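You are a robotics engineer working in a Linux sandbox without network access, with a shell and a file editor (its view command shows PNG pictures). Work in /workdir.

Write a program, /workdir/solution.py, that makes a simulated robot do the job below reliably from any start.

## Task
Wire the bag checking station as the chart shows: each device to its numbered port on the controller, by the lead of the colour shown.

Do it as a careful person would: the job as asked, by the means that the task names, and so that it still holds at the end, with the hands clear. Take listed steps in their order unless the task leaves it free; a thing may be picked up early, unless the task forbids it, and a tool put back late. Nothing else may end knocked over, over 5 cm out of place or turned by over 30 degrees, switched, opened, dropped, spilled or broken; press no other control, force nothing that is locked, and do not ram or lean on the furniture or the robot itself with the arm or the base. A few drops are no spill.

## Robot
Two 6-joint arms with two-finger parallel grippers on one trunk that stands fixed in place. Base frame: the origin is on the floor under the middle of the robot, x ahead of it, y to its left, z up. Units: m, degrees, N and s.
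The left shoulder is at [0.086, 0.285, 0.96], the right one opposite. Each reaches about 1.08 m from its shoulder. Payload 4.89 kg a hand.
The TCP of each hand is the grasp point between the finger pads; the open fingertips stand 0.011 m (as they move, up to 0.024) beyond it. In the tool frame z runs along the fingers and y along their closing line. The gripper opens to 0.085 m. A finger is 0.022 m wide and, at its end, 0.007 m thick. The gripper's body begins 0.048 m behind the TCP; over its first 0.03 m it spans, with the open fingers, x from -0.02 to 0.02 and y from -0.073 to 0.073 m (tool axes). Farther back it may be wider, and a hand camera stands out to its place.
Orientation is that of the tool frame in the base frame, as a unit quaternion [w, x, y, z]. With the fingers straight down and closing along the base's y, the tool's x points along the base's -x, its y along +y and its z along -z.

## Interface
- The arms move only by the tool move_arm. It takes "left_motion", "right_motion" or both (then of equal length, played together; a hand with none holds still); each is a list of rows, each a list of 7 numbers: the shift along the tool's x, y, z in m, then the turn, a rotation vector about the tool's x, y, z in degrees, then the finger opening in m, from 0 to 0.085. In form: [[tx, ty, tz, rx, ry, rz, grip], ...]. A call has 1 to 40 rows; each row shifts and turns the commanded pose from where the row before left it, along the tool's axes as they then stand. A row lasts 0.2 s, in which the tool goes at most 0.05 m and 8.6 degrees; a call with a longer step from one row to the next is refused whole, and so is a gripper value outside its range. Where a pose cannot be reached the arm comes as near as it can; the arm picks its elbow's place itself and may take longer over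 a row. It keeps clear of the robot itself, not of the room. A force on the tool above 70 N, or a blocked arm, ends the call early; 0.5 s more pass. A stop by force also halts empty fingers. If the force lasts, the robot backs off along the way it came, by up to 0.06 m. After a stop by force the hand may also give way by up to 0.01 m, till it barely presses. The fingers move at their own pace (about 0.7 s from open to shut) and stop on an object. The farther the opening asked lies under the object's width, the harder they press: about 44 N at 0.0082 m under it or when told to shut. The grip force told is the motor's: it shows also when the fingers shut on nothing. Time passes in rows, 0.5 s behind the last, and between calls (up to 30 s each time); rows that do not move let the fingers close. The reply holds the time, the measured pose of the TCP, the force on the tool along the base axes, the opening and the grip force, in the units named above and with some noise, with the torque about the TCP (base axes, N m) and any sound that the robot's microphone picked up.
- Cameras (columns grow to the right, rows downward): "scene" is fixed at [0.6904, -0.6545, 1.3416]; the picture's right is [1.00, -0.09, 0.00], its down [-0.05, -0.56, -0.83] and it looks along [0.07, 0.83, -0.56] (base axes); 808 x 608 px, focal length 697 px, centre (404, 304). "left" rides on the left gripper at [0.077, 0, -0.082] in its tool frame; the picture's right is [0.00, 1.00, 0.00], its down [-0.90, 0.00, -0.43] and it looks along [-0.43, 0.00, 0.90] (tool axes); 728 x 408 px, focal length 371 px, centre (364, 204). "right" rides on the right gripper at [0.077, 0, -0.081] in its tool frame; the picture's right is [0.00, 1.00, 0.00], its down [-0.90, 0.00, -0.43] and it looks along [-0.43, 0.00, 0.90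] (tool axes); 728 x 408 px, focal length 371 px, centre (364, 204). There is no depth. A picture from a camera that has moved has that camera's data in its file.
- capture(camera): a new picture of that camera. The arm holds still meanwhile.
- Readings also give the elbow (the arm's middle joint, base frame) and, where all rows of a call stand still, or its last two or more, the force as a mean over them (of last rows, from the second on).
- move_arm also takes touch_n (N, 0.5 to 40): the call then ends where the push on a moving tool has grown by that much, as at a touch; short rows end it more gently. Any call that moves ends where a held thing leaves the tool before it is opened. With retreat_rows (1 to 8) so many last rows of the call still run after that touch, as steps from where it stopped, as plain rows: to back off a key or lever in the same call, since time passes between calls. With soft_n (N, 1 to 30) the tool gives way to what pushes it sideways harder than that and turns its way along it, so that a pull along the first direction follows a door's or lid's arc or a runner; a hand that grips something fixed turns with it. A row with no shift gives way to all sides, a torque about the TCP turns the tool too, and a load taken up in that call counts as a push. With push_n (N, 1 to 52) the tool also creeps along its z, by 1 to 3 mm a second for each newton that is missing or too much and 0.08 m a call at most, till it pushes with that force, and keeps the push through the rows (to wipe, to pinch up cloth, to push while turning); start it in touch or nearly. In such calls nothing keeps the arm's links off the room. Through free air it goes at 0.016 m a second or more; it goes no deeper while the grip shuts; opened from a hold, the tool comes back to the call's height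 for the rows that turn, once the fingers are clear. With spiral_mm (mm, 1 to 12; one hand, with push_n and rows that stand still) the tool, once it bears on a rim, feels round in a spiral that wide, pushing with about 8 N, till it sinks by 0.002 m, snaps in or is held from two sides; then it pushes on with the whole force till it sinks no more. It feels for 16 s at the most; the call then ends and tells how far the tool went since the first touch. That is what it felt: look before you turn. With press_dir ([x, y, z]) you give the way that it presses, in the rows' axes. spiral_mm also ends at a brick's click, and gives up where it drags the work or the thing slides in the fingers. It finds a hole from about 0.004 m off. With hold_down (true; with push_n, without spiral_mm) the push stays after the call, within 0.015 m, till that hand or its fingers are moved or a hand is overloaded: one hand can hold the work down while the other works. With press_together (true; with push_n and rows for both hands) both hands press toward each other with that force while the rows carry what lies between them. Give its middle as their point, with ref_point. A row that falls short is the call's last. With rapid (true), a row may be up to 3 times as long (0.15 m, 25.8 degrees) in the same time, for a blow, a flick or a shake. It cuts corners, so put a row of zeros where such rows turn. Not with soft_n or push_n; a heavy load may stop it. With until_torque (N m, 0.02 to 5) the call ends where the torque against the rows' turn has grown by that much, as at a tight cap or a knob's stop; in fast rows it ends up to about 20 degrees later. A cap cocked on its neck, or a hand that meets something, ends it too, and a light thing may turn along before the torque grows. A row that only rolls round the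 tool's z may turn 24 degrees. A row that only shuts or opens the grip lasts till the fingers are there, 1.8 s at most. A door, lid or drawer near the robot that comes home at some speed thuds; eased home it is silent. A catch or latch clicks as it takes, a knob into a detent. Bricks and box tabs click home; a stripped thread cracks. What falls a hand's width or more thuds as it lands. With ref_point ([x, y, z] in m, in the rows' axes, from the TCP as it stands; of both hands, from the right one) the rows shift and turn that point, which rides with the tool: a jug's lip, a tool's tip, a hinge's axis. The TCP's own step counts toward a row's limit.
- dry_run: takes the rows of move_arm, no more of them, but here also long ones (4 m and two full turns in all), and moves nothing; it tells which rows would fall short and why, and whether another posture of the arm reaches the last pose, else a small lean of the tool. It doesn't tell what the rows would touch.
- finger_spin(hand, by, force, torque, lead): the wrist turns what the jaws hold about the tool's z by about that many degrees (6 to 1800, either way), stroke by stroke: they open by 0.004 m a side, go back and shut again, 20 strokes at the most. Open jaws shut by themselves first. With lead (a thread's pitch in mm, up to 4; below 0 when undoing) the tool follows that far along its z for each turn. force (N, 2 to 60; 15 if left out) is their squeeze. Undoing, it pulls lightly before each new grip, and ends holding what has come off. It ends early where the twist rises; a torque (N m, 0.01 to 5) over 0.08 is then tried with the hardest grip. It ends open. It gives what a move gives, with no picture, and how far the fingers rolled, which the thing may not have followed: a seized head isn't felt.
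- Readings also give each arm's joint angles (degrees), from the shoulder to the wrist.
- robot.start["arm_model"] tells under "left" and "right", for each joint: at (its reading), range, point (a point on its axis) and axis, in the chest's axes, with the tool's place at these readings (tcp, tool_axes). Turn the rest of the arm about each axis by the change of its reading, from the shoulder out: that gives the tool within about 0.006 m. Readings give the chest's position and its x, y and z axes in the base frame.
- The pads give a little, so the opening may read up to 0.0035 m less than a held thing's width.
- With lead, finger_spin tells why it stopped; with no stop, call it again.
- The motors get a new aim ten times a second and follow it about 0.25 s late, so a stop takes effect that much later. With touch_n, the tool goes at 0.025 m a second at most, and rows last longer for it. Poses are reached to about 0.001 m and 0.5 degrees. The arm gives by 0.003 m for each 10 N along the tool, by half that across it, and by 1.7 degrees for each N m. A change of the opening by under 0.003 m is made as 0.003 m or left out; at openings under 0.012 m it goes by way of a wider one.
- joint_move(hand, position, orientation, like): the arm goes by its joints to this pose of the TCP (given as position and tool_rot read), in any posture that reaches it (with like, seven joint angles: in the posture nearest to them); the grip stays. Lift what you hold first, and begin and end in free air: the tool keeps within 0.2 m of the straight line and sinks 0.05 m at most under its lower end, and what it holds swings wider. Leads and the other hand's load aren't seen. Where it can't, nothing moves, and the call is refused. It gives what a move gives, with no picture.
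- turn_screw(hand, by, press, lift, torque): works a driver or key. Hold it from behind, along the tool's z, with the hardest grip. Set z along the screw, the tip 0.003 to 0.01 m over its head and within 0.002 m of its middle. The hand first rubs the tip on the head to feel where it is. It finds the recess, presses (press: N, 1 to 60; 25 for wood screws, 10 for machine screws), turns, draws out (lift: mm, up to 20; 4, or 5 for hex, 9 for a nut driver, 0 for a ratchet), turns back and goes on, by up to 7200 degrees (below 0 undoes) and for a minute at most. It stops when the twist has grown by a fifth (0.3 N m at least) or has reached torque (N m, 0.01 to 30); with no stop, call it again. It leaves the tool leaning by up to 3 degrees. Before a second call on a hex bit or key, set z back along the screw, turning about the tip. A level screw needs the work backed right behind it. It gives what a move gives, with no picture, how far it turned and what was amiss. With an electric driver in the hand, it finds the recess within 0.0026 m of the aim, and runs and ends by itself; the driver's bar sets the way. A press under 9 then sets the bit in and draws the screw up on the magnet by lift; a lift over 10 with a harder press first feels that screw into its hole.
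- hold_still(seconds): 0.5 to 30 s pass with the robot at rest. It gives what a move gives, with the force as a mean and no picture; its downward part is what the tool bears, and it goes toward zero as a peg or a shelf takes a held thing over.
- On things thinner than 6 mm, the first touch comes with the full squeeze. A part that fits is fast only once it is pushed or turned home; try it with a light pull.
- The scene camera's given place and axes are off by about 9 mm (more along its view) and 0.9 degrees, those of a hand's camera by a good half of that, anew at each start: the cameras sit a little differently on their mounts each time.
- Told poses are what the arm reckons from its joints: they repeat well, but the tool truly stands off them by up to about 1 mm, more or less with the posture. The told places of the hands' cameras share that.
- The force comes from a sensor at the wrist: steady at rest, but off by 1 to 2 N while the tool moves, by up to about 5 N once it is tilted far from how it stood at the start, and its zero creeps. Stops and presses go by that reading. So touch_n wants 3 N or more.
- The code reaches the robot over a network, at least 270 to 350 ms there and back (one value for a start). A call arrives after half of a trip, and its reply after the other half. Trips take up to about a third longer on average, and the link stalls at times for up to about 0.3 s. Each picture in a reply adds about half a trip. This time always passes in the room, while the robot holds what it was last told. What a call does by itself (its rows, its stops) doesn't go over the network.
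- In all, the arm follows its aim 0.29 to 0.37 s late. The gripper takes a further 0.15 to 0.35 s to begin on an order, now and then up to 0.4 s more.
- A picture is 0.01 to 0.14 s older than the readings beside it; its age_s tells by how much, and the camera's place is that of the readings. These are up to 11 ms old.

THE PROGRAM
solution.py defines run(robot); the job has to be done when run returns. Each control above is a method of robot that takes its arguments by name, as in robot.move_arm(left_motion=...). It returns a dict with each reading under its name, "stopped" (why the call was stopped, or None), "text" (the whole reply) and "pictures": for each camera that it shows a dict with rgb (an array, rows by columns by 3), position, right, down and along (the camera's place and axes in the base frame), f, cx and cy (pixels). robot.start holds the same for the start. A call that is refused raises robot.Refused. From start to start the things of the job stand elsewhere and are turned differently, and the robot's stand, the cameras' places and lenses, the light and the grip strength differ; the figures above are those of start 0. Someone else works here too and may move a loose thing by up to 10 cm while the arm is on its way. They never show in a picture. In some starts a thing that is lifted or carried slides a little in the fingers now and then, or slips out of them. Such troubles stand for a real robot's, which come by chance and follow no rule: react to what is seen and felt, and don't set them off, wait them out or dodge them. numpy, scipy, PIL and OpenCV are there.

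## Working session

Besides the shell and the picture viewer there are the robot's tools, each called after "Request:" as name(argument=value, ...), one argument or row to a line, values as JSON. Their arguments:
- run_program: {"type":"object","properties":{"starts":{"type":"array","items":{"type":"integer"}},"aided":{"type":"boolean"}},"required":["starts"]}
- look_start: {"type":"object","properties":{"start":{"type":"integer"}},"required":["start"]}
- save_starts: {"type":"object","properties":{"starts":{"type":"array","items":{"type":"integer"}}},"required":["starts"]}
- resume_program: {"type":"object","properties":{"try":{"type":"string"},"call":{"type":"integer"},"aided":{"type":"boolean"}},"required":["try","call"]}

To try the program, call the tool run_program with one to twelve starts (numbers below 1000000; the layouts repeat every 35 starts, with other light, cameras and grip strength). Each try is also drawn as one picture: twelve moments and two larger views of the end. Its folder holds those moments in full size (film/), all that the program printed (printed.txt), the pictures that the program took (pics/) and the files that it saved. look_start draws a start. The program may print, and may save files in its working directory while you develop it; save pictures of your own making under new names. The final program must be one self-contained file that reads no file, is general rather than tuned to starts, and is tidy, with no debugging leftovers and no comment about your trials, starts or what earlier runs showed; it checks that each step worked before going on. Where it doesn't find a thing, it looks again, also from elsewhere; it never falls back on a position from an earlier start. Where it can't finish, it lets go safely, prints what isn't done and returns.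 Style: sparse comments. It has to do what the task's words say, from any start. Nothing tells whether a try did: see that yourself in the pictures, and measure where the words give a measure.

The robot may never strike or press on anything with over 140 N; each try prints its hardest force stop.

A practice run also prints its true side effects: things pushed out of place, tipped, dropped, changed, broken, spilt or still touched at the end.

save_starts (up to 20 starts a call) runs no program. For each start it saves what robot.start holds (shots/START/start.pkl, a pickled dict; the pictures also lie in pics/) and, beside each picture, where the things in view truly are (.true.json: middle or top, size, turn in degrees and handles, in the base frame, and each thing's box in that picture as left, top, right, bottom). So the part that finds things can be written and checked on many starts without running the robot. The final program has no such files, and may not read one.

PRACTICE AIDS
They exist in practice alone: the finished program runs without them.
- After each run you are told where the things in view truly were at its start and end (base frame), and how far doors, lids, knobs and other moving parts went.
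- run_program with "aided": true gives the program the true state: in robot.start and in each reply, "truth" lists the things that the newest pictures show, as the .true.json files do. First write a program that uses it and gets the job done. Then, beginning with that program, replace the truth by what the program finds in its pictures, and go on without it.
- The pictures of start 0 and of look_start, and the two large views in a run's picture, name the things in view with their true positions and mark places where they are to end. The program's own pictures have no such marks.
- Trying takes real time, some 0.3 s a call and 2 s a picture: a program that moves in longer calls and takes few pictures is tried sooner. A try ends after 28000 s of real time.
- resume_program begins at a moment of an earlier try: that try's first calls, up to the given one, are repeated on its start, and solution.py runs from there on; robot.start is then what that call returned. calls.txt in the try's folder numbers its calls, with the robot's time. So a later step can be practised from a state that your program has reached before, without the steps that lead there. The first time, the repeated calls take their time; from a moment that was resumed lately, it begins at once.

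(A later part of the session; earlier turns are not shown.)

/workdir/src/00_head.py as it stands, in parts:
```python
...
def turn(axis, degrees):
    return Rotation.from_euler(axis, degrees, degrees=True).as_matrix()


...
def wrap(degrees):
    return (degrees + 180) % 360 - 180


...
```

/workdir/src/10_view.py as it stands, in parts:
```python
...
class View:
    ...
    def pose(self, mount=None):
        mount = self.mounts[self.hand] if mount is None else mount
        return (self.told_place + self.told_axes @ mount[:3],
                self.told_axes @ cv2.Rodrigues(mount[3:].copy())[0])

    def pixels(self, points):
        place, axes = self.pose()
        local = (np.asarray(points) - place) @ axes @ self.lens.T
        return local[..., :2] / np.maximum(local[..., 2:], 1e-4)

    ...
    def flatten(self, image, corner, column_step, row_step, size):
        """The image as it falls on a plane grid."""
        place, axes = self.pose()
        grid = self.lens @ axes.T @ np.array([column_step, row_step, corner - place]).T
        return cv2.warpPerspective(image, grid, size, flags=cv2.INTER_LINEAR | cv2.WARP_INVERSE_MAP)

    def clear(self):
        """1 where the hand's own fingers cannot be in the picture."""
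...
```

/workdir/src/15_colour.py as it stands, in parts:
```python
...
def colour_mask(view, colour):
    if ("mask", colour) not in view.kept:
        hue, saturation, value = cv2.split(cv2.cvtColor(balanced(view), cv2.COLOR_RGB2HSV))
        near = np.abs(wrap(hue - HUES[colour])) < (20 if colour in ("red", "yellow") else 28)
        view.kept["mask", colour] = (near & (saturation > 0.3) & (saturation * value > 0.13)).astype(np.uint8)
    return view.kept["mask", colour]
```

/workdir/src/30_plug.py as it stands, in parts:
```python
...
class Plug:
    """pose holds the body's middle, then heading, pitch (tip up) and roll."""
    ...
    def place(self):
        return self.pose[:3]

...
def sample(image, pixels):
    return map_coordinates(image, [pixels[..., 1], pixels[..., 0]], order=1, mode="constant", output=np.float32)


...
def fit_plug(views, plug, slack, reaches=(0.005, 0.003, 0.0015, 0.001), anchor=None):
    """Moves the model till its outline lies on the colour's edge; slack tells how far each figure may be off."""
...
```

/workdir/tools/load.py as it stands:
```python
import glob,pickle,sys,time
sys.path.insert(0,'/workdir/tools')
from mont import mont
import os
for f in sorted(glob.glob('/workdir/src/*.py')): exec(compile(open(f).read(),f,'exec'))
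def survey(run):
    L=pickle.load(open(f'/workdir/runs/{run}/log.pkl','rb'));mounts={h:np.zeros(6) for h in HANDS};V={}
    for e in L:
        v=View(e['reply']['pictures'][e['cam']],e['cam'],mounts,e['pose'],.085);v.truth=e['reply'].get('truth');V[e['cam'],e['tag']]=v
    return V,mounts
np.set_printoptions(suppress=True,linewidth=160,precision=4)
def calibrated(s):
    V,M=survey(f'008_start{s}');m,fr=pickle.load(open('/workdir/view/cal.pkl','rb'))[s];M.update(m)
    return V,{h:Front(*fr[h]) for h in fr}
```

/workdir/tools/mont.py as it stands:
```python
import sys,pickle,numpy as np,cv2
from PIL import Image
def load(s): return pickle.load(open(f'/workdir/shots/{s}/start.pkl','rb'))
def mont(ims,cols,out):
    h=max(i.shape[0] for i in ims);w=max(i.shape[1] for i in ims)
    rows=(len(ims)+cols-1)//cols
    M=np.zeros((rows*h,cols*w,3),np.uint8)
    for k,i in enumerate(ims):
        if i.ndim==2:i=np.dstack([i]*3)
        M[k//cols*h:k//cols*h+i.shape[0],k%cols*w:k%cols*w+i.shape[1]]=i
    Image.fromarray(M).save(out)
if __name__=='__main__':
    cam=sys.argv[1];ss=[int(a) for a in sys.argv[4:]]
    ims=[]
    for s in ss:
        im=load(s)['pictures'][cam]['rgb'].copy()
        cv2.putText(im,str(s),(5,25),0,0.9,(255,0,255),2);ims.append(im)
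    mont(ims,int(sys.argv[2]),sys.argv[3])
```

View /workdir/view/a.png

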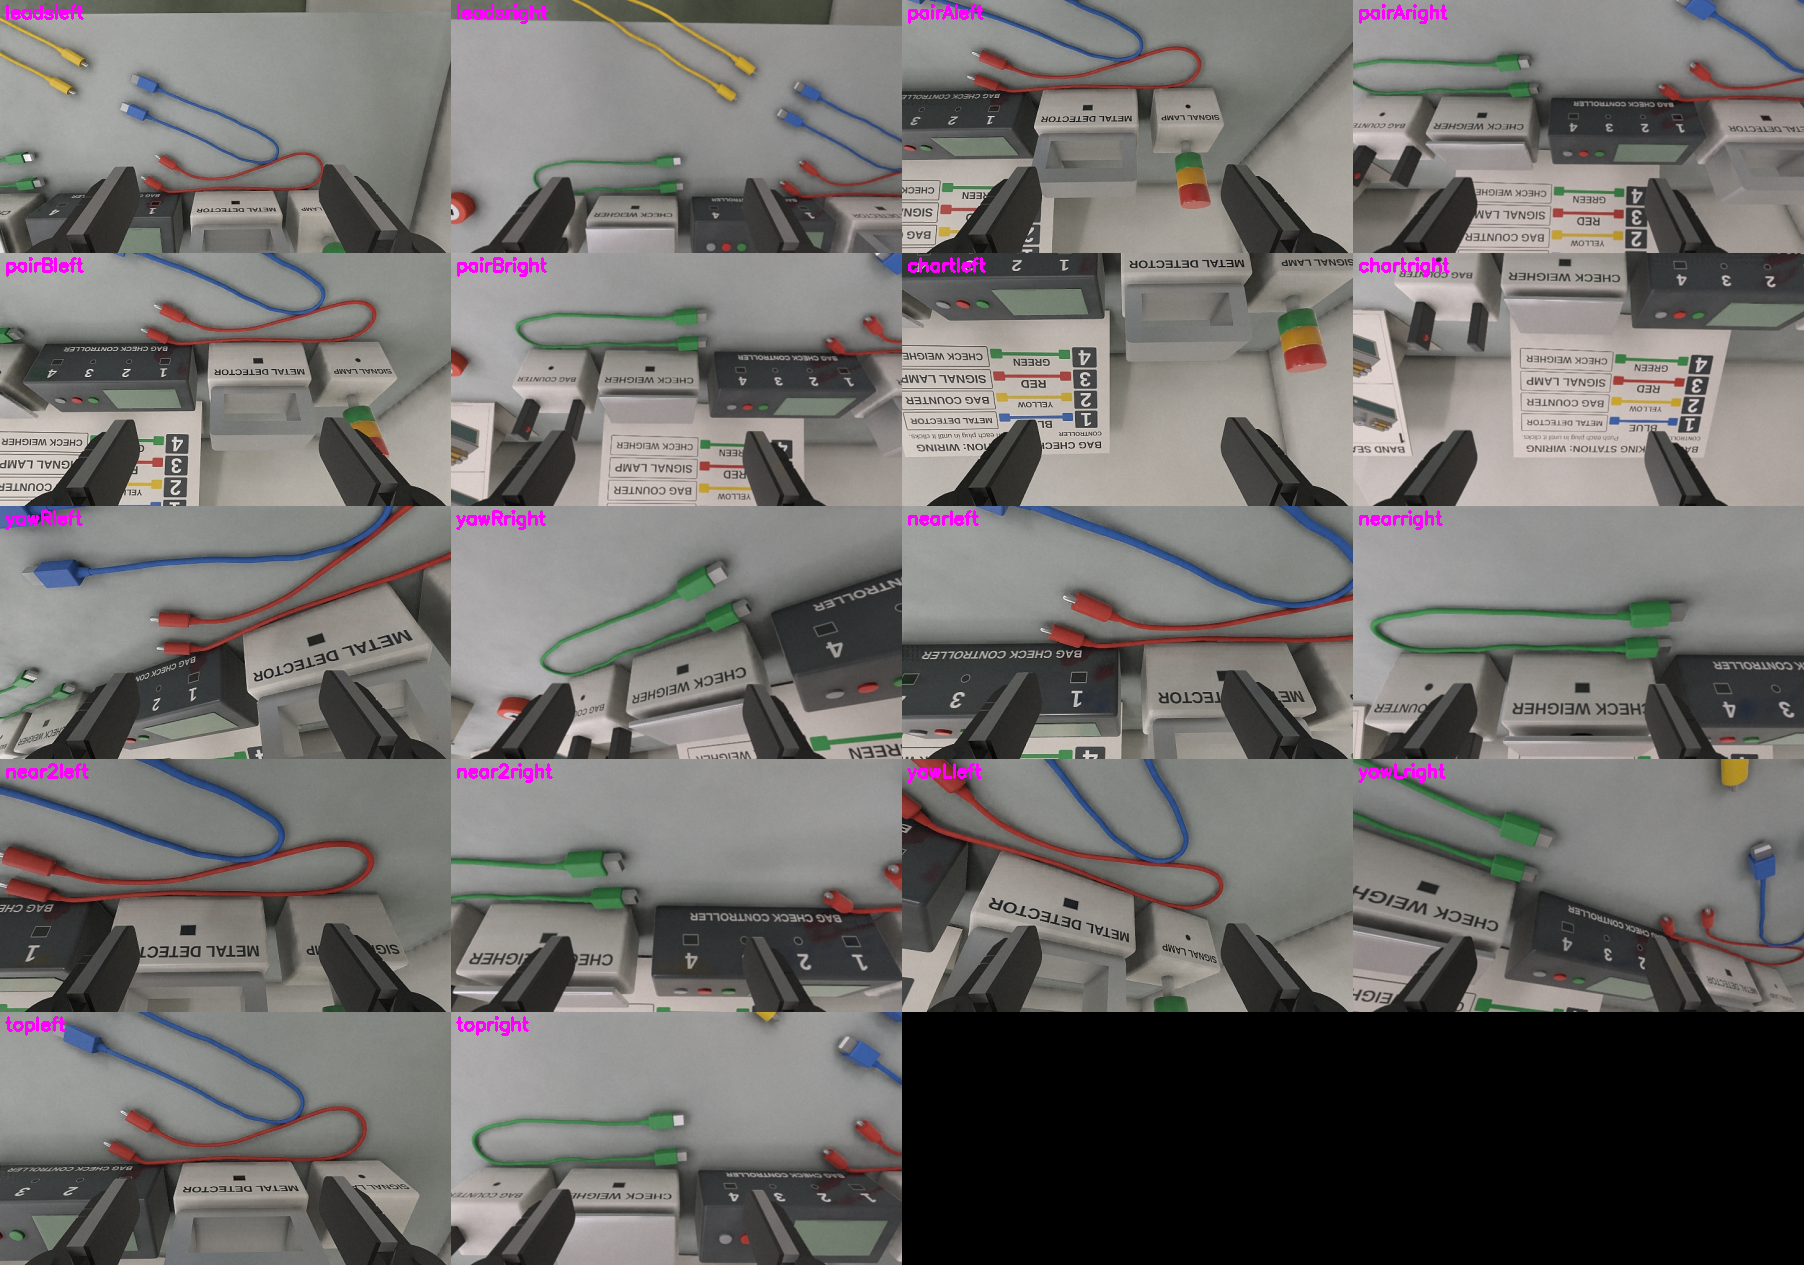

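```bash
cd /workdir; python - <<'E'
import json,glob,pickle
d=json.load(open('shots/0/pics/000_scene.true.json'))
d=d if isinstance(d,list) else d.get('things',d)
for t in d: print(t)
s=pickle.load(open('shots/0/start.pkl','rb'))
print(s.keys())
for j in s['arm_model']['left']['joints'] if 'joints' in s['arm_model']['left'] else s['arm_model']['left']: print(j)
print(s['arm_model']['right'])
E
ls runs/005_start0 runs/005_start0/film runs/005_start0/pics
```

```text
{'name': 'blue lead', 'centre': [0.76, 0.264, 0.743], 'corners': [[0.789, 0.359, 0.742], [0.69, 0.174, 0.747], [0.734, 0.153, 0.747], [0.813, 0.348, 0.742]], 'top_z': 0.747, 'box': [348, 263, 423, 335]}
{'name': 'blue plug', 'centre': [0.68, 0.153, 0.747], 'size': [0.016, 0.014, 0.051], 'yaw': 154.0, 'tilt': 90, 'foot_top_z': [0.74, 0.754], 'box': [330, 326, 350, 349]}
{'name': 'blue plug', 'centre': [0.723, 0.132, 0.747], 'size': [0.016, 0.014, 0.051], 'yaw': 154.0, 'tilt': 90, 'foot_top_z': [0.74, 0.754], 'box': [361, 333, 381, 357]}
{'name': 'yellow lead', 'centre': [0.667, -0.148, 0.743], 'corners': [[0.677, -0.004, 0.747], [0.635, -0.269, 0.742], [0.669, -0.274, 0.742], [0.695, -0.012, 0.747]], 'top_z': 0.747, 'box': [287, 411, 357, 608]}
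{'name': 'yellow plug', 'centre': [0.681, 0.017, 0.747], 'size': [0.014, 0.014, 0.048], 'yaw': -11.0, 'tilt': 90, 'foot_top_z': [0.739, 0.754], 'box': [335, 387, 350, 413]}
{'name': 'yellow plug', 'centre': [0.696, 0.01, 0.747], 'size': [0.014, 0.014, 0.048], 'yaw': -3.0, 'tilt': 90, 'foot_top_z': [0.739, 0.755], 'box': [348, 390, 360, 417]}
{'name': 'red lead', 'centre': [0.846, 0.398, 0.743], 'corners': [[0.869, 0.511, 0.742], [0.819, 0.512, 0.742], [0.809, 0.27, 0.747], [0.853, 0.249, 0.747]], 'top_z': 0.747, 'box': [406, 220, 459, 295]}
{'name': 'red plug', 'centre': [0.8, 0.25, 0.747], 'size': [0.014, 0.014, 0.048], 'yaw': 155.0, 'tilt': 90, 'foot_top_z': [0.74, 0.754], 'box': [410, 288, 424, 306]}
{'name': 'red plug', 'centre': [0.843, 0.23, 0.747], 'size': [0.014, 0.014, 0.048], 'yaw': 155.0, 'tilt': 90, 'foot_top_z': [0.74, 0.754], 'box': [439, 294, 453, 312]}
{'name': 'green lead', 'centre': [0.743, -0.09, 0.744], 'corners': [[0.808, 0.013, 0.747], [0.663, -0.141, 0.744], [0.686, -0.165, 0.747], [0.829, -0.031, 0.747]], 'top_z': 0.747, 'box': [326, 397, 465, 517]}
{'name': 'green plug', 'centre': [0.823, 0.031, 0.747], 'size': [0.016, 0.014, 0.051], 'yaw': -38.0, 'tilt': 90, 'foot_top_z': [0.74, 0.754], 'box': [440, 374, 465, 400]}
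{'name': 'green plug', 'centre': [0.842, -0.011, 0.747], 'size': [0.016, 0.014, 0.051], 'yaw': -34.0, 'tilt': 90, 'foot_top_z': [0.74, 0.754], 'box': [461, 394, 484, 423]}
dict_keys(['stopped', 'text', 't', 'left_position', 'left_tool_rot', 'left_wrist_force', 'left_ft_torque', 'left_gripper_width', 'left_gripper_force', 'left_joint angles', 'left_elbow', 'right_position', 'right_tool_rot', 'right_wrist_force', 'right_ft_torque', 'right_gripper_width', 'right_gripper_force', 'right_joint angles', 'right_elbow', 'chest position', 'chest axes', 'pictures', 'arm_model'])
at
range
point
axis
slides
tcp
tool_axes
{'at': [11.54, 4.48, 0.0, 104.16, 108.69, 89.97, 11.51], 'range': [[-170.0, 170.0], [-95.0, 112.0], [0.0, 0.0], [2.0, 164.0], [-66.0, 273.0], [-170.0, 170.0], [-175.0, 175.0]], 'point': [[0.06, -0.42, 0.0], [0.0324, -0.2848, 0.0], [0.0324, -0.2848, 0.0], [0.0911, -0.4065, 0.4237], [0.455, -0.3322, 0.2984], [0.4296, -0.2078, 0.2984], [0.5277, -0.1877, 0.1985]], 'axis': [[0.0, 0.0, 1.0], [-0.2001, 0.9798, 0.0], [0.0, 0.0, 0.0], [-0.2001, 0.9798, 0.0], [0.2001, -0.9798, 0.0], [-0.9798, -0.2001, -0.0009], [0.0008, 0.0008, -1.0]], 'slides': [False, False, False, False, False, False, False], 'tcp': [0.5278, -0.1876, 0.0564], 'tool_axes': [[-1.0, -0.0006, -0.0008], [-0.0006, 1.0, 0.0008], [0.0008, 0.0008, -1.0]]}
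runs/005_start0:
calls.txt
film
film.png
log.pkl
pics
printed.txt
solution.py

runs/005_start0/film:
00_0s.png
01_14s.png
02_20s.png
03_29s.png
04_42s.png
05_53s.png
06_58s.png
07_69s.png
08_76s.png
09_87s.png
10_93s.png
11_95s.png

runs/005_start0/pics:
000_left.json
000_left.png
000_right.json
000_right.png
000_scene.json
000_scene.png
005_left.json
005_left.png
008_right.json
008_right.png
010_right.json
010_right.png
014_right.json
014_right.png
017_right.json
017_right.png
019_right.json
019_right.png
020_left.json
020_left.png
021_scene.json
021_scene.png
023_right.json
023_right.png
024_left.json
024_left.png
027_right.json
027_right.png
029_right.json
029_right.png
032_right.json
032_right.png
034_right.json
034_right.png
035_left.json
035_left.png
039_right.json
039_right.png
041_right.json
041_right.png
042_left.json
042_left.png
043_scene.json
043_scene.png
045_right.json
045_right.png
047_right.json
047_right.png
050_right.json
050_right.png
054_right.json
054_right.png
056_right.json
056_right.png
059_right.json
059_right.png
060_left.json
060_left.png
061_scene.json
061_scene.png
063_right.json
063_right.png
064_left.json
064_left.png
067_right.json
067_right.png
069_right.json
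069_right.png
072_right.json
072_right.png
074_right.json
074_right.png
076_left.json
076_left.png
079_right.json
079_right.png
082_right.json
082_right.png
083_left.json
083_left.png
084_scene.json
084_scene.png
```

View /workdir/runs/005_start0/film.png

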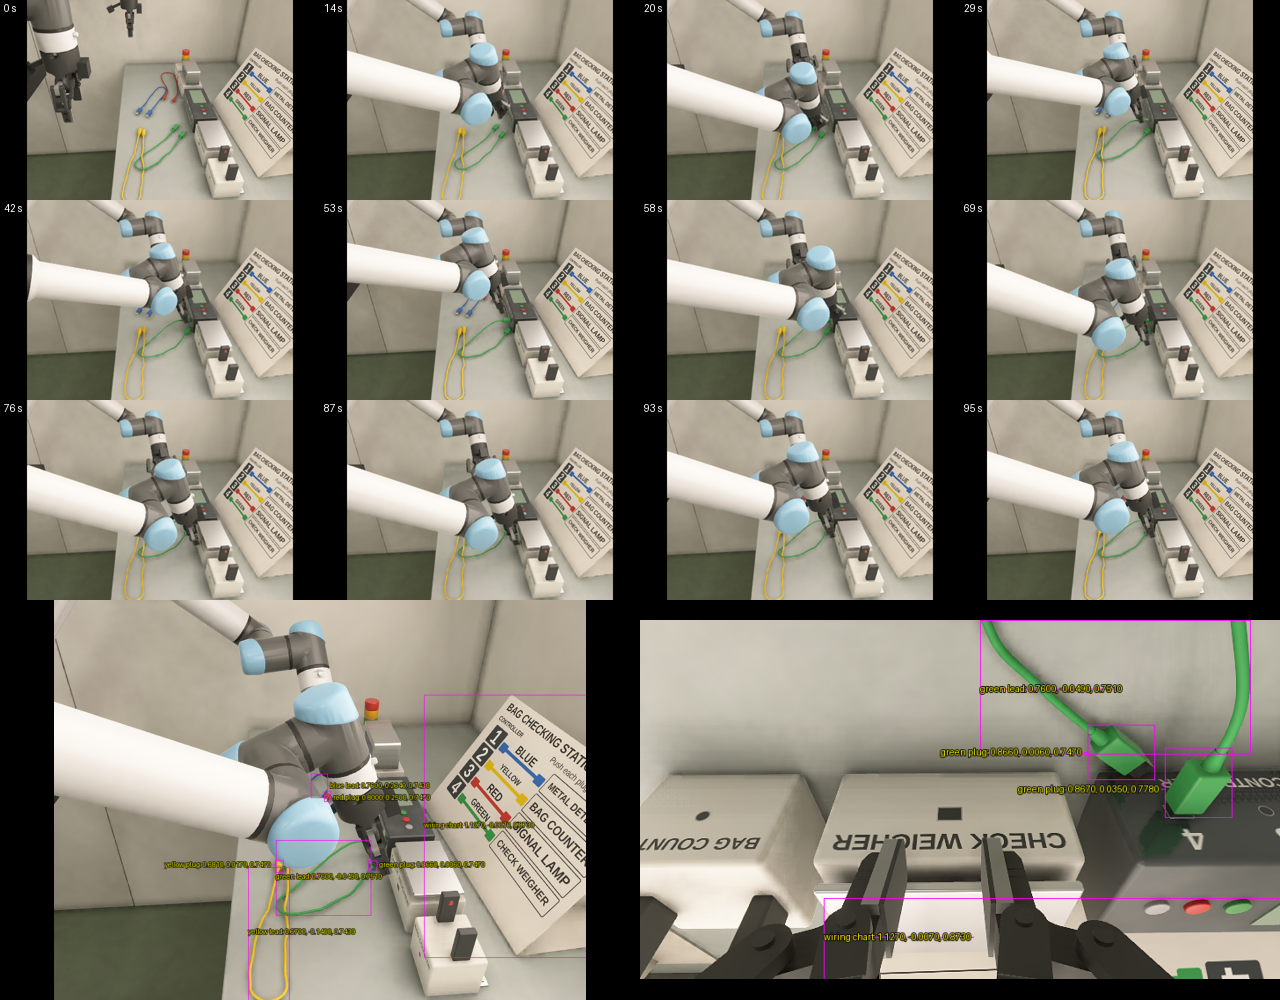

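```bash
cd /workdir; cat > src/35_table.py <<'E'

# ---------------------------------------------------------------- what lies on the table

def cover(view, parts, grow=0):
    """1 on the pixels of these convex pieces."""
    mask = np.zeros(view.grey.shape, np.uint8)
    for part in parts:
        corners = np.clip(view.pixels(part), -3e3, 3e3) * 16
        cv2.fillConvexPoly(mask, cv2.convexHull(corners.astype(np.int32)), 1, shift=4)
    return cv2.dilate(mask, disc(grow))


def disc(radius):
    return cv2.getStructuringElement(cv2.MORPH_ELLIPSE, (2 * round(radius) + 1,) * 2)


def magnification(view, place):
    return view.lens[0, 0] / np.linalg.norm(place - view.pose()[0])


def evidence(view, colour):
    """1 on the colour, 0 off it, a half where another lead or the hand may hide it."""
    if ("evidence", colour) not in view.kept:
        others = cv2.dilate(np.max([colour_mask(view, c) for c in HUES if c != colour], 0), disc(1))
        level = np.where(colour_mask(view, colour), 1.0, 0.5 * others)
        view.kept["evidence", colour] = np.where(view.clear(), level - 0.5, 0.0).astype(np.float32)
    return view.kept["evidence", colour]


def lying_scores(views, colour, shape, places, headings):
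    """How well a level plug explains the colour at each place and heading, from -1 to 1."""
    model = MODELS[shape]
    x, y = model.length / 2, model.width / 2
    groups = [(0.40, [(a * x, b * y, 0, 0) for a in (-0.8, -0.4, 0, 0.4, 0.8) for b in (-0.7, 0, 0.7)]),
              (0.20, [(-x - a, 0, 0, 0) for a in (0.004, 0.008, 0.012, 0.016)]),
              (-0.15, [(x, b * y, 1, 0) for b in (-0.6, 0, 0.6)] + [(x + 0.004, 0, 1, 0)]),
              (-0.15, [(a * x, b * y, 0, b) for a in (-0.7, 0, 0.7) for b in (-1, 1)]),
              (-0.10, [(-x - a, b * y, -1, 0) for a in (0.001, 0.006) for b in (-1, 1)])]
    marks = np.array([mark for _, group in groups for mark in group])
    weights = np.concatenate([[weight / len(group)] * len(group) for weight, group in groups])
    axes = np.array([turn("z", heading)[:, :2] for heading in headings])
    offsets, outward = (np.einsum("hij,mj->hmi", axes, marks[:, k:k + 2]) for k in (0, 2))
    total = 0
    for view in views:
        sight = places - view.pose()[0]
        lean = np.einsum("hmi,pi->phm", outward, sight / np.abs(sight[:, 2:]))
        points = places[:, None, None] + offsets + outward * (0.002 + 0.4 * model.height * np.abs(lean))[..., None]
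        total = total + 2 * sample(evidence(view, colour), view.pixels(points)) @ weights
    return total / len(views)


def plug_parts(plug):
    return [plug.points(part) for part in (plug.model.body, plug.model.boot, plug.model.metal)]


def likeliest_plugs(view, colour, shape, height, front):
    """Rough poses of what looks like plugs at this height."""
    cell, corner = 0.002, front.at(-0.8, height)
    flat = view.flatten(evidence(view, colour) + 0.5, corner, front.rightward * cell, -front.inward * cell, (800, 220))
    own = view.flatten(colour_mask(view, colour), corner, front.rightward * cell, -front.inward * cell, (800, 220))
    filled = cv2.filter2D(flat, -1, disc(3) / disc(3).sum(), borderType=cv2.BORDER_CONSTANT)
    some = cv2.filter2D(own.astype(np.float32), -1, disc(3) / disc(3).sum(), borderType=cv2.BORDER_CONSTANT)
    rows, columns = np.nonzero((filled > 0.7) & (some > 0.35) & ~cv2.erode(own, disc(11)).astype(bool))
    if not len(rows):
        return []
    places = (corner + np.outer(columns, front.rightward * cell) - np.outer(rows, front.inward * cell))[:1500]
    headings = np.arange(-180, 180, 10.0)
    scores = lying_scores([view], colour, shape, places, headings)
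    found = []
    while scores.max() > 0.45 and len(found) < 6:
        k, h = np.unravel_index(np.argmax(scores), scores.shape)
        found.append(Plug(colour, shape, np.r_[places[k], headings[h], 0, 0]))
        scores[np.linalg.norm(places - places[k], axis=1) < 0.011] = -1
    return found


def shows(view, plug):
    return sample(view.clear(), view.pixels(plug.points(plug.model.body))).mean() > 0.9


def apart(first, second):
    """The least distance between the axes of two plugs' bodies."""
    axis = np.outer(np.linspace(-0.011, 0.011, 7), [1, 0, 0])
    return cKDTree(first.points(axis)).query(second.points(axis))[0].min()


def find_plugs(views, colour, shape, table, front, seated=()):
    """The loose plugs of a lead, the surest first."""
    found = []
    for view in views:
        for guess in likeliest_plugs(view, colour, shape, table + MODELS[shape].height / 2, front):
            if any(np.linalg.norm(guess.place - plug.place) < 0.004 and abs(wrap(guess.heading - plug.heading)) < 20
                   and plug.fit > 0.7 for plug in found):
                continue
            showing = [v for v in views if shows(v, guess)]
            slack = [0.01, 0.01, 0.004 if len(showing) > 1 else 0.001, 20, 6, 6 if shape == "square" else 0.1]
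            plug = fit_plug(showing, guess, slack) if showing else guess
            if plug.fit > 0.3:
                likeness = lying_scores(showing, colour, shape, plug.place[None], [plug.heading])[0, 0]
                plug.fit = min(plug.fit, 1.0) * likeness
                found.append(plug)
    plugs = []
    for plug in sorted(found, key=lambda plug: -plug.fit):
        if plug.fit > 0.2 and all(apart(plug, other) > 0.009 for other in [*plugs, *seated]):
            plugs.append(plug)
    return plugs[:2 - len(seated)]
E
cat > tools/t_det.py <<'E'
exec(open('/workdir/tools/load.py').read())
SH={'red':'round','yellow':'round','green':'square','blue':'square'}
for s in range(12):
    V,F=calibrated(s);out=[];t0=time.time()
    for h,cols in (('left',('red','blue')),('right',('green','yellow'))):
        for col in cols:
            T=[t for t in V[h,'leads'].truth if t['name']==col+' plug']
            P=find_plugs([V[h,'leads'],V[h,'top']],col,SH[col],.740,F[h])
            for p in P:
                t=min(T,key=lambda t:np.linalg.norm(p.place-t['centre']))
                d=turn('z',-p.heading)@(p.place-t['centre'])*1e3
                out.append(f"{col[0]}{p.fit:.2f}({d[0]:.0f},{d[1]:.0f},{d[2]:.0f};{wrap(p.heading-t['yaw']-90):.0f})")
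            if len(P)<2: out.append('MISSING '+col)
    print(s,' '.join(out),round(time.time()-t0,1))
E
python tools/t_det.py
```

```text
0 r0.98(2,2,-5;0) r0.96(1,-0,-1;-1) b0.92(-0,0,-0;1) b0.91(-0,0,-2;1) g0.89(-1,-1,-0;-1) g0.89(-1,-2,-2;2) y0.56(0,-1,-0;0) y0.50(-0,-0,-0;0) 0.7
1 r0.97(-1,1,-0;0) r0.93(1,1,-4;-0) b0.92(-3,1,-0;-0) b0.90(-3,1,-0;0) g0.98(-1,1,-1;1) g0.98(-1,0,-1;1) y0.94(1,2,-0;-0) y0.91(0,1,-0;-0) 0.7
2 r0.96(1,0,-2;3) r0.95(1,-0,-2;2) b0.96(-2,0,-0;-0) b0.96(-2,0,-0;-0) g0.93(-3,-1,-1;-1) g0.92(-3,-1,-0;1) y0.96(-1,1,1;-0) y0.96(-1,1,-0;-1) 0.7
3 r0.97(0,-0,-0;1) r0.96(1,0,-2;2) b0.94(-0,0,-0;-0) b0.92(-1,1,-0;0) g0.97(-0,-0,-0;-1) g0.95(-0,0,-1;-1) y0.97(1,0,-0;1) y0.96(1,0,-0;1) 0.6
4 r0.99(-1,-1,-0;2) r0.96(1,-1,-2;1) b0.95(-2,-1,-0;0) b0.94(-2,-1,-0;1) g0.98(-2,-3,-2;0) g0.98(-2,-2,-1;-0) y0.97(1,-1,-0;178) y0.95(1,-1,-0;2) 0.7
5 r0.98(-1,-0,-0;2) r0.96(1,1,-3;0) b0.93(-1,1,-4;0) b0.92(-2,0,-0;1) g0.93(-3,0,1;-1) g0.92(-3,-0,1;-1) y0.99(-0,-0,-0;-0) y0.97(-1,-0,-0;-0) 0.6
6 r0.98(1,-1,-0;-1) r0.97(1,0,-1;-1) b0.94(-2,-1,1;1) b0.93(-1,0,-0;1) g0.96(-5,-2,-2;2) g0.96(-3,-0,1;1) y0.97(-1,-2,-0;-1) y0.92(-0,-2,-0;0) 1.0
7 r0.96(1,0,-2;0) r0.96(1,0,-4;1) b0.96(-1,-0,-3;-0) b0.94(-2,-0,-0;1) g0.98(0,-1,-1;0) g0.97(-0,-1,-1;-0) y0.96(2,1,-0;0) y0.96(2,0,-0;0) 1.2
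8 r0.88(1,1,-1;-2) r0.82(-0,0,2;0) b0.92(-2,1,-0;3) b0.90(-2,1,-0;3) g0.95(-1,1,-1;1) g0.94(-2,-0,-2;1) y0.95(-1,0,-1;0) y0.93(-0,-0,-0;0) 1.2
9 r0.97(1,-0,-1;1) r0.97(1,-1,-0;1) b0.99(-2,-0,-0;-0) b0.94(-1,-1,-1;-0) g0.99(-2,-1,-2;0) g0.98(-1,-1,-1;0) y0.97(1,-0,-0;-0) y0.94(1,-0,-0;-1) 1.2
10 r0.97(0,0,-0;1) r0.95(2,1,-2;0) b0.90(-1,0,-0;-0) b0.89(0,0,-2;0) g0.95(-1,0,0;1) g0.95(-0,0,1;1) y0.98(1,-0,-0;-1) y0.96(1,-0,0;-0) 1.4
11 r0.96(2,0,-1;0) r0.94(2,0,-1;1) b0.95(-1,-0,-0;0) b0.95(-0,-0,-0;-0) g0.97(-1,0,-0;-1) g0.95(-2,0,-1;1) y0.97(1,1,-0;-0) y0.95(1,1,-0;0) 1.2
```

```bash
cd /workdir; cat > tools/t_prof.py <<'E'
exec(open('/workdir/tools/load.py').read())
ims=[]
V,F=calibrated(6)
# draw candidate boxes on side-ish views
import pickle
for s in (6,):
  for h,tags in (('left',('yawR','yawL','pairA','top')),('right',('yawR','yawL','pairB','top'))):
    for tag in tags:
        v=V[h,tag];im=cv2.resize(v.rgb,None,fx=1.3,fy=1.3)
        for x,z,c in ((.885,.74,(0,255,255)),(.885,.81,(255,255,0)),(.885,.825,(255,128,0)),(.895,.875,(255,0,255)),(.905,.90,(0,255,0))):
            p=v.pixels(np.array([[x,y,z] for y in np.arange(-.3,.56,.01)]))*1.3
            pl,ax=v.pose();ok=(np.array([[x,y,z] for y in np.arange(-.3,.56,.01)])-pl)@ax[:,2]>.03
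            cv2.polylines(im,[p[ok].astype(np.int32)],False,c,1)
        ims.append(im[::-1,::-1])
mont(ims,2,'/workdir/view/a.png')
E
python tools/t_prof.py
```

```text
(no output)
```

View /workdir/view/a.png

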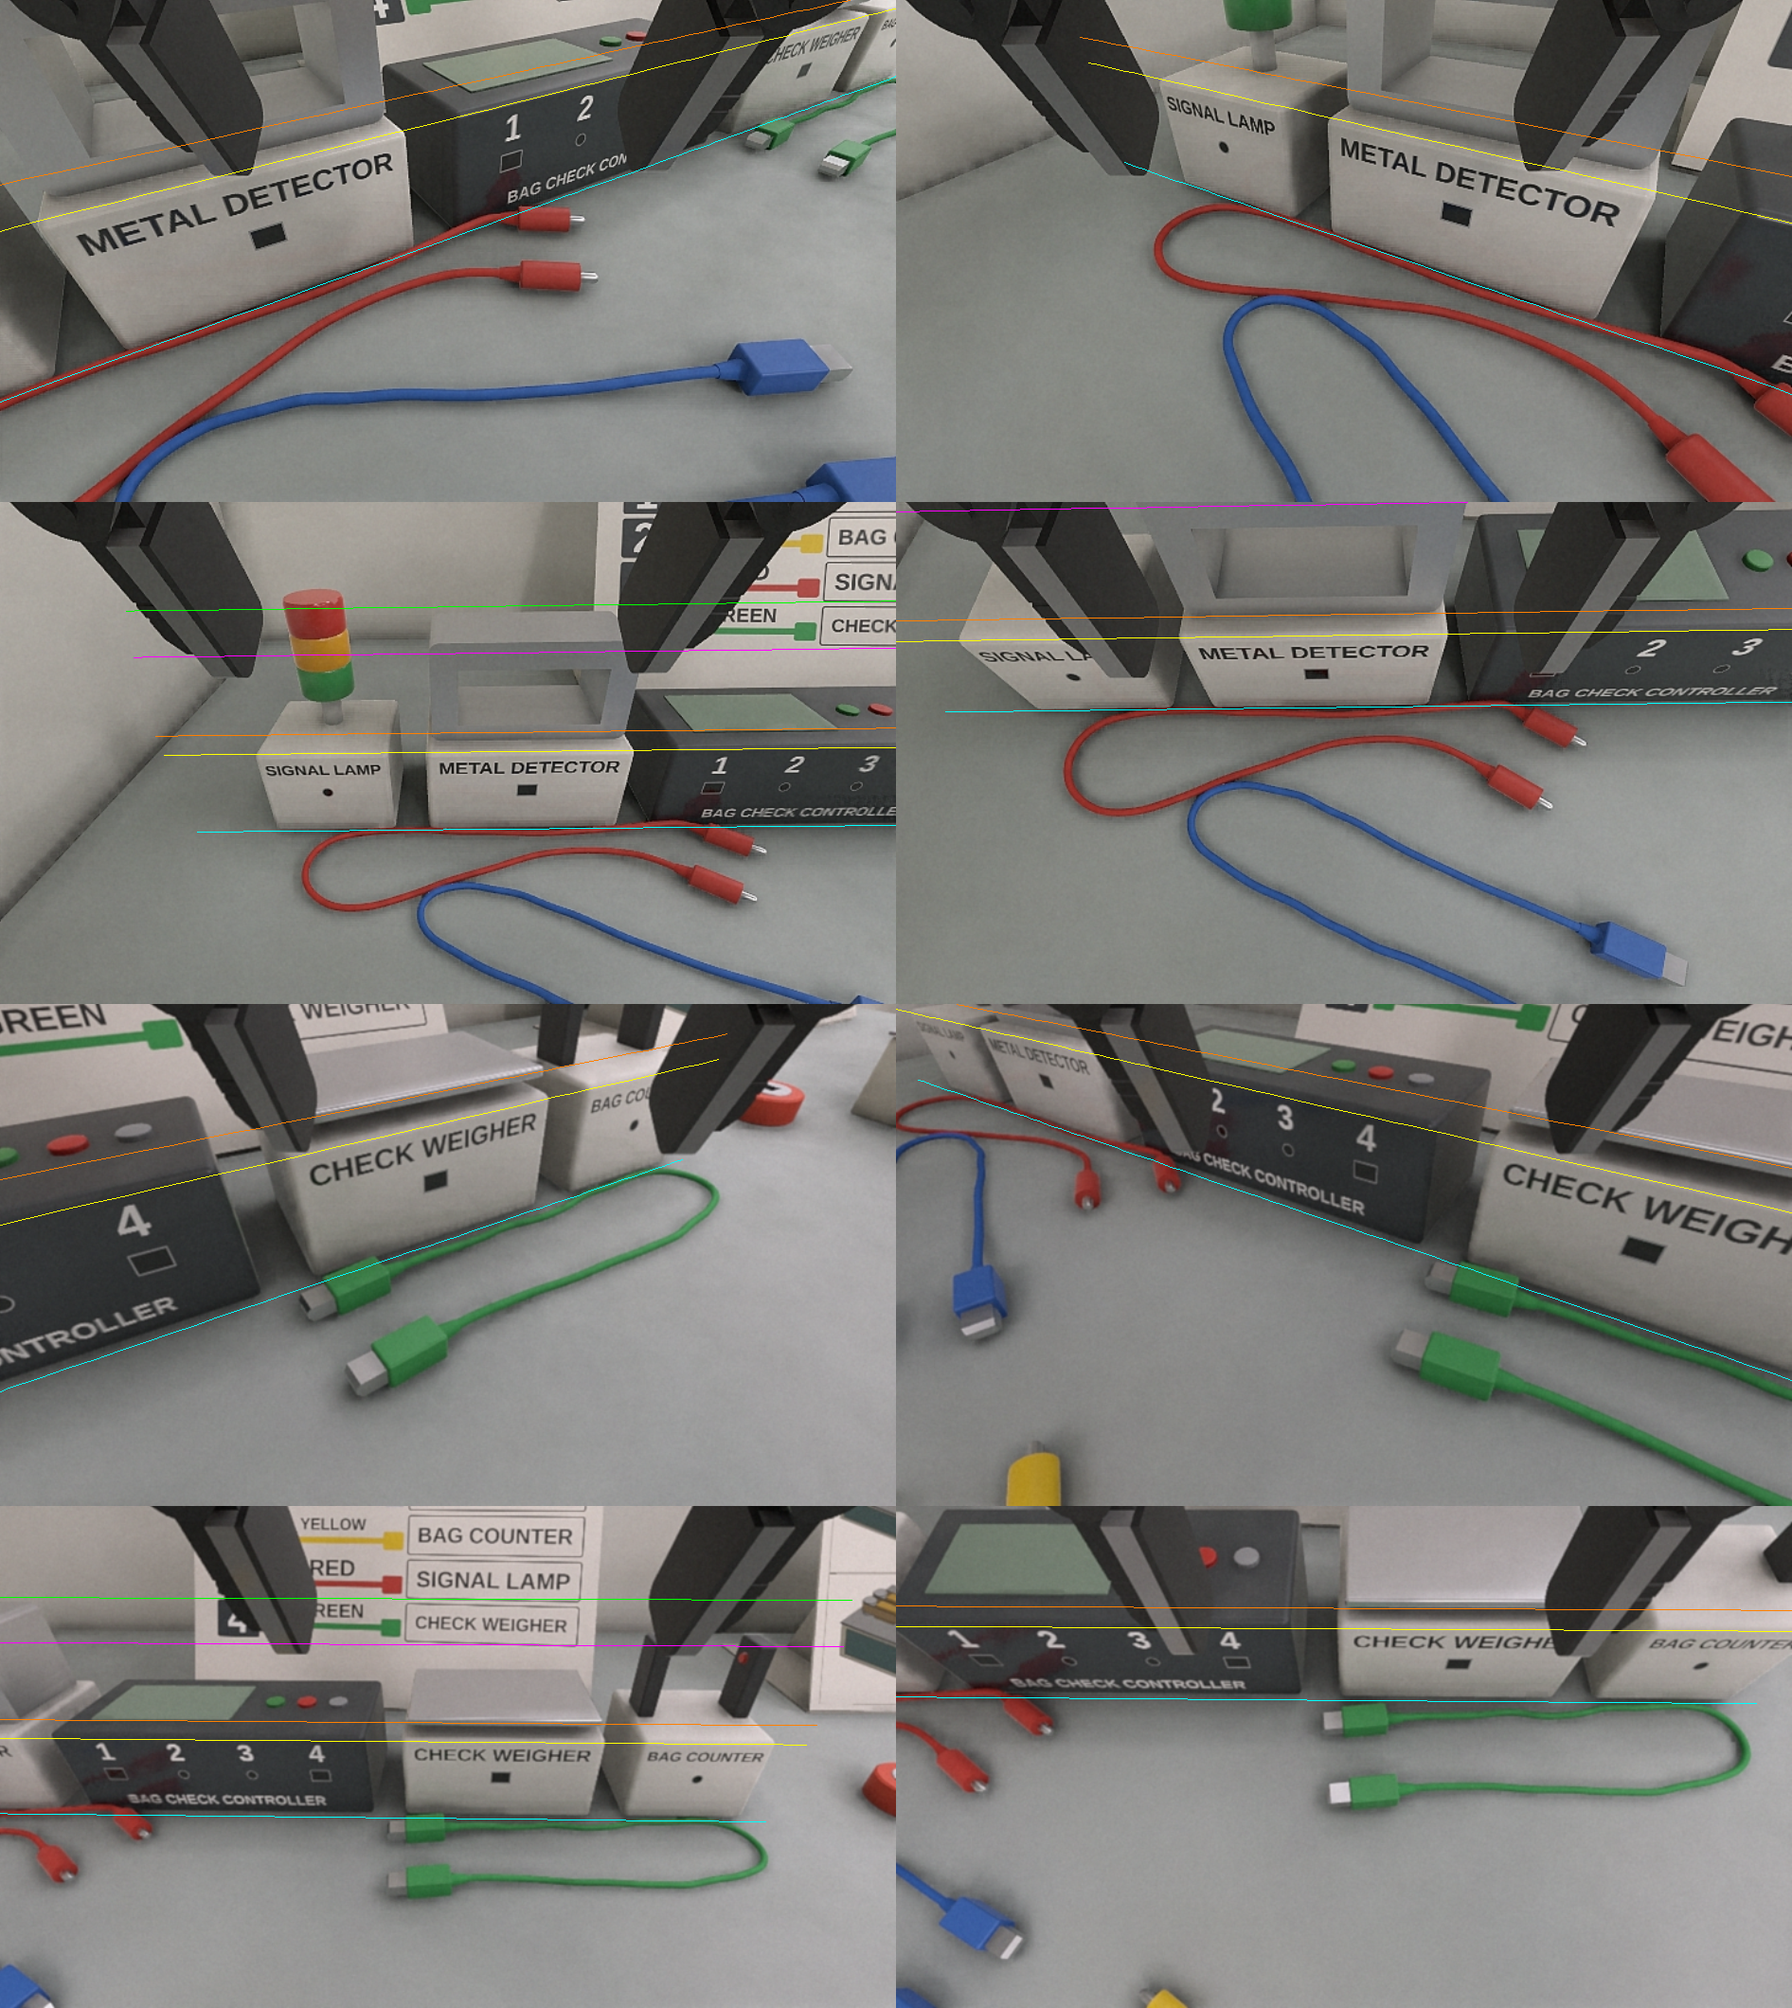

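```bash
cd /workdir; df -h . | tail -1; head -20 runs/005_start0/calls.txt; python - <<'E'
import pickle,numpy as np
from PIL import Image
L=pickle.load(open('runs/005_start0/log.pkl','rb'))
e=L[0];print(e['cam'],e['reply'].keys(),{k:v for k,v in e['reply']['pictures'][e['cam']].items() if k!='rgb'})
print(np.array_equal(np.array(Image.open('runs/005_start0/pics/005_left.png').convert('RGB')),e['reply']['pictures'][e['cam']]['rgb']))
E
cat runs/005_start0/pics/005_left.json; cat runs/007_start0/printed.txt | tail -12 | cut -c1-700
```

```text
/dev/vda        252G  2.0G   80G   3% /
1 3.6 s move_arm
2 7.1 s move_arm
3 10.4 s move_arm
4 10.7 s capture
5 13.8 s move_arm
6 14.2 s capture
7 17.9 s move_arm
8 18.3 s capture
9 20.4 s move_arm
10 22.3 s hold_still
11 22.6 s capture
12 25.9 s move_arm
13 26.4 s capture
14 27.9 s move_arm
15 28.3 s capture
16 28.9 s capture
17 29.5 s capture
18 32.5 s move_arm
19 32.9 s capture
20 33.5 s capture
left dict_keys(['stopped', 'text', 'taken', 'truth', 'pictures']) {'position': array([0.7714, 0.3659, 0.8715]), 'right': array([ 0.9662,  0.2579, -0.0024]), 'down': array([ 0.1283, -0.4725,  0.8719]), 'along': array([ 0.2238, -0.8428, -0.4895]), 'f': 371.1, 'cx': 364.0, 'cy': 204.0, 'age_s': 0.052}
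True
{"position": [0.7714, 0.3659, 0.8715], "right": [0.9662, 0.2579, -0.0024], "down": [0.1283, -0.4725, 0.8719], "along": [0.2238, -0.8428, -0.4895], "f": 371.1, "cx": 364.0, "cy": 204.0, "age_s": 0.052}(-3.5, 0) from [ 0.  -3.6 -0.5] to [ 3.5 -3.7  0. ] [-1.5, -0.5, 0.0] True
(0, 1.5) from [ 0.1 -0.1  1.4] to [10.6  0.3 -1.2] [-6.2, -0.1, -4.9] False
(0, 2.5) from [-0.3 -0.1  3.1] to [ 3.7 -0.1  2.4] [-1.2, -0.4, 0.1] True
(0, 3.5) from [0.3 0.5 3.9] to [3.8 0.2 2.9] [-1.5, -0.8, 0.0] True
(0, -1.5) from [ 0.   0.6 -1.8] to [10.9  0.6 -1.8] [-8.1, -0.9, 0.5] False
(0, -2.5) from [ 0.3  0.6 -1.8] to [ 5.6  0.2 -1.7] [-1.0, -0.4, 1.9] True
(0, -3.5) from [ 0.5  0.3 -3.2] to [ 5.3  0.7 -2.2] [-1.0, -0.8, 2.4] True
touch p [0.8486, 0.0381, 0.8029] F [-1.5, -0.3, 0.1] T [0.03, -0.04, -0.04] w 0.0161 43.2 | stopped in row 5 (right hand): the force on the tool changed by as much as was asked; the commanded pose now lies on the row's line, as far along as t | {'t': 111.0}
spiral p [0.8626, 0.0359, 0.8007] F [-7.4, -0.9, 1.7] T [0.06, -0.17, 0.03] w 0.0161 43.6 | stopped in row 3 (right hand): it sank and bears again, or is held from two sides; the commanded pose is now the measured one | {'t': 119.2, 'the right tool went since the first touch': [0.0141, -0.0023, -0.0025], 'heard': 'snap'}
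stopped in row 3 (right hand): it sank and bears again, or is held from two sides; the commanded pose is now the measured one
  truth [([0.872, 0.035, 0.779], -90.0, 86, [0.771, 0.788]), ([0.864, 0.008, 0.747], -42.0, 90, [0.74, 0.754])]
after p [0.8626, 0.0359, 0.8007] F [-6.8, -1.1, 1.1] T [0.05, -0.15, 0.01] w 0.0161 43.5 |  | {'t': 121.3}
```

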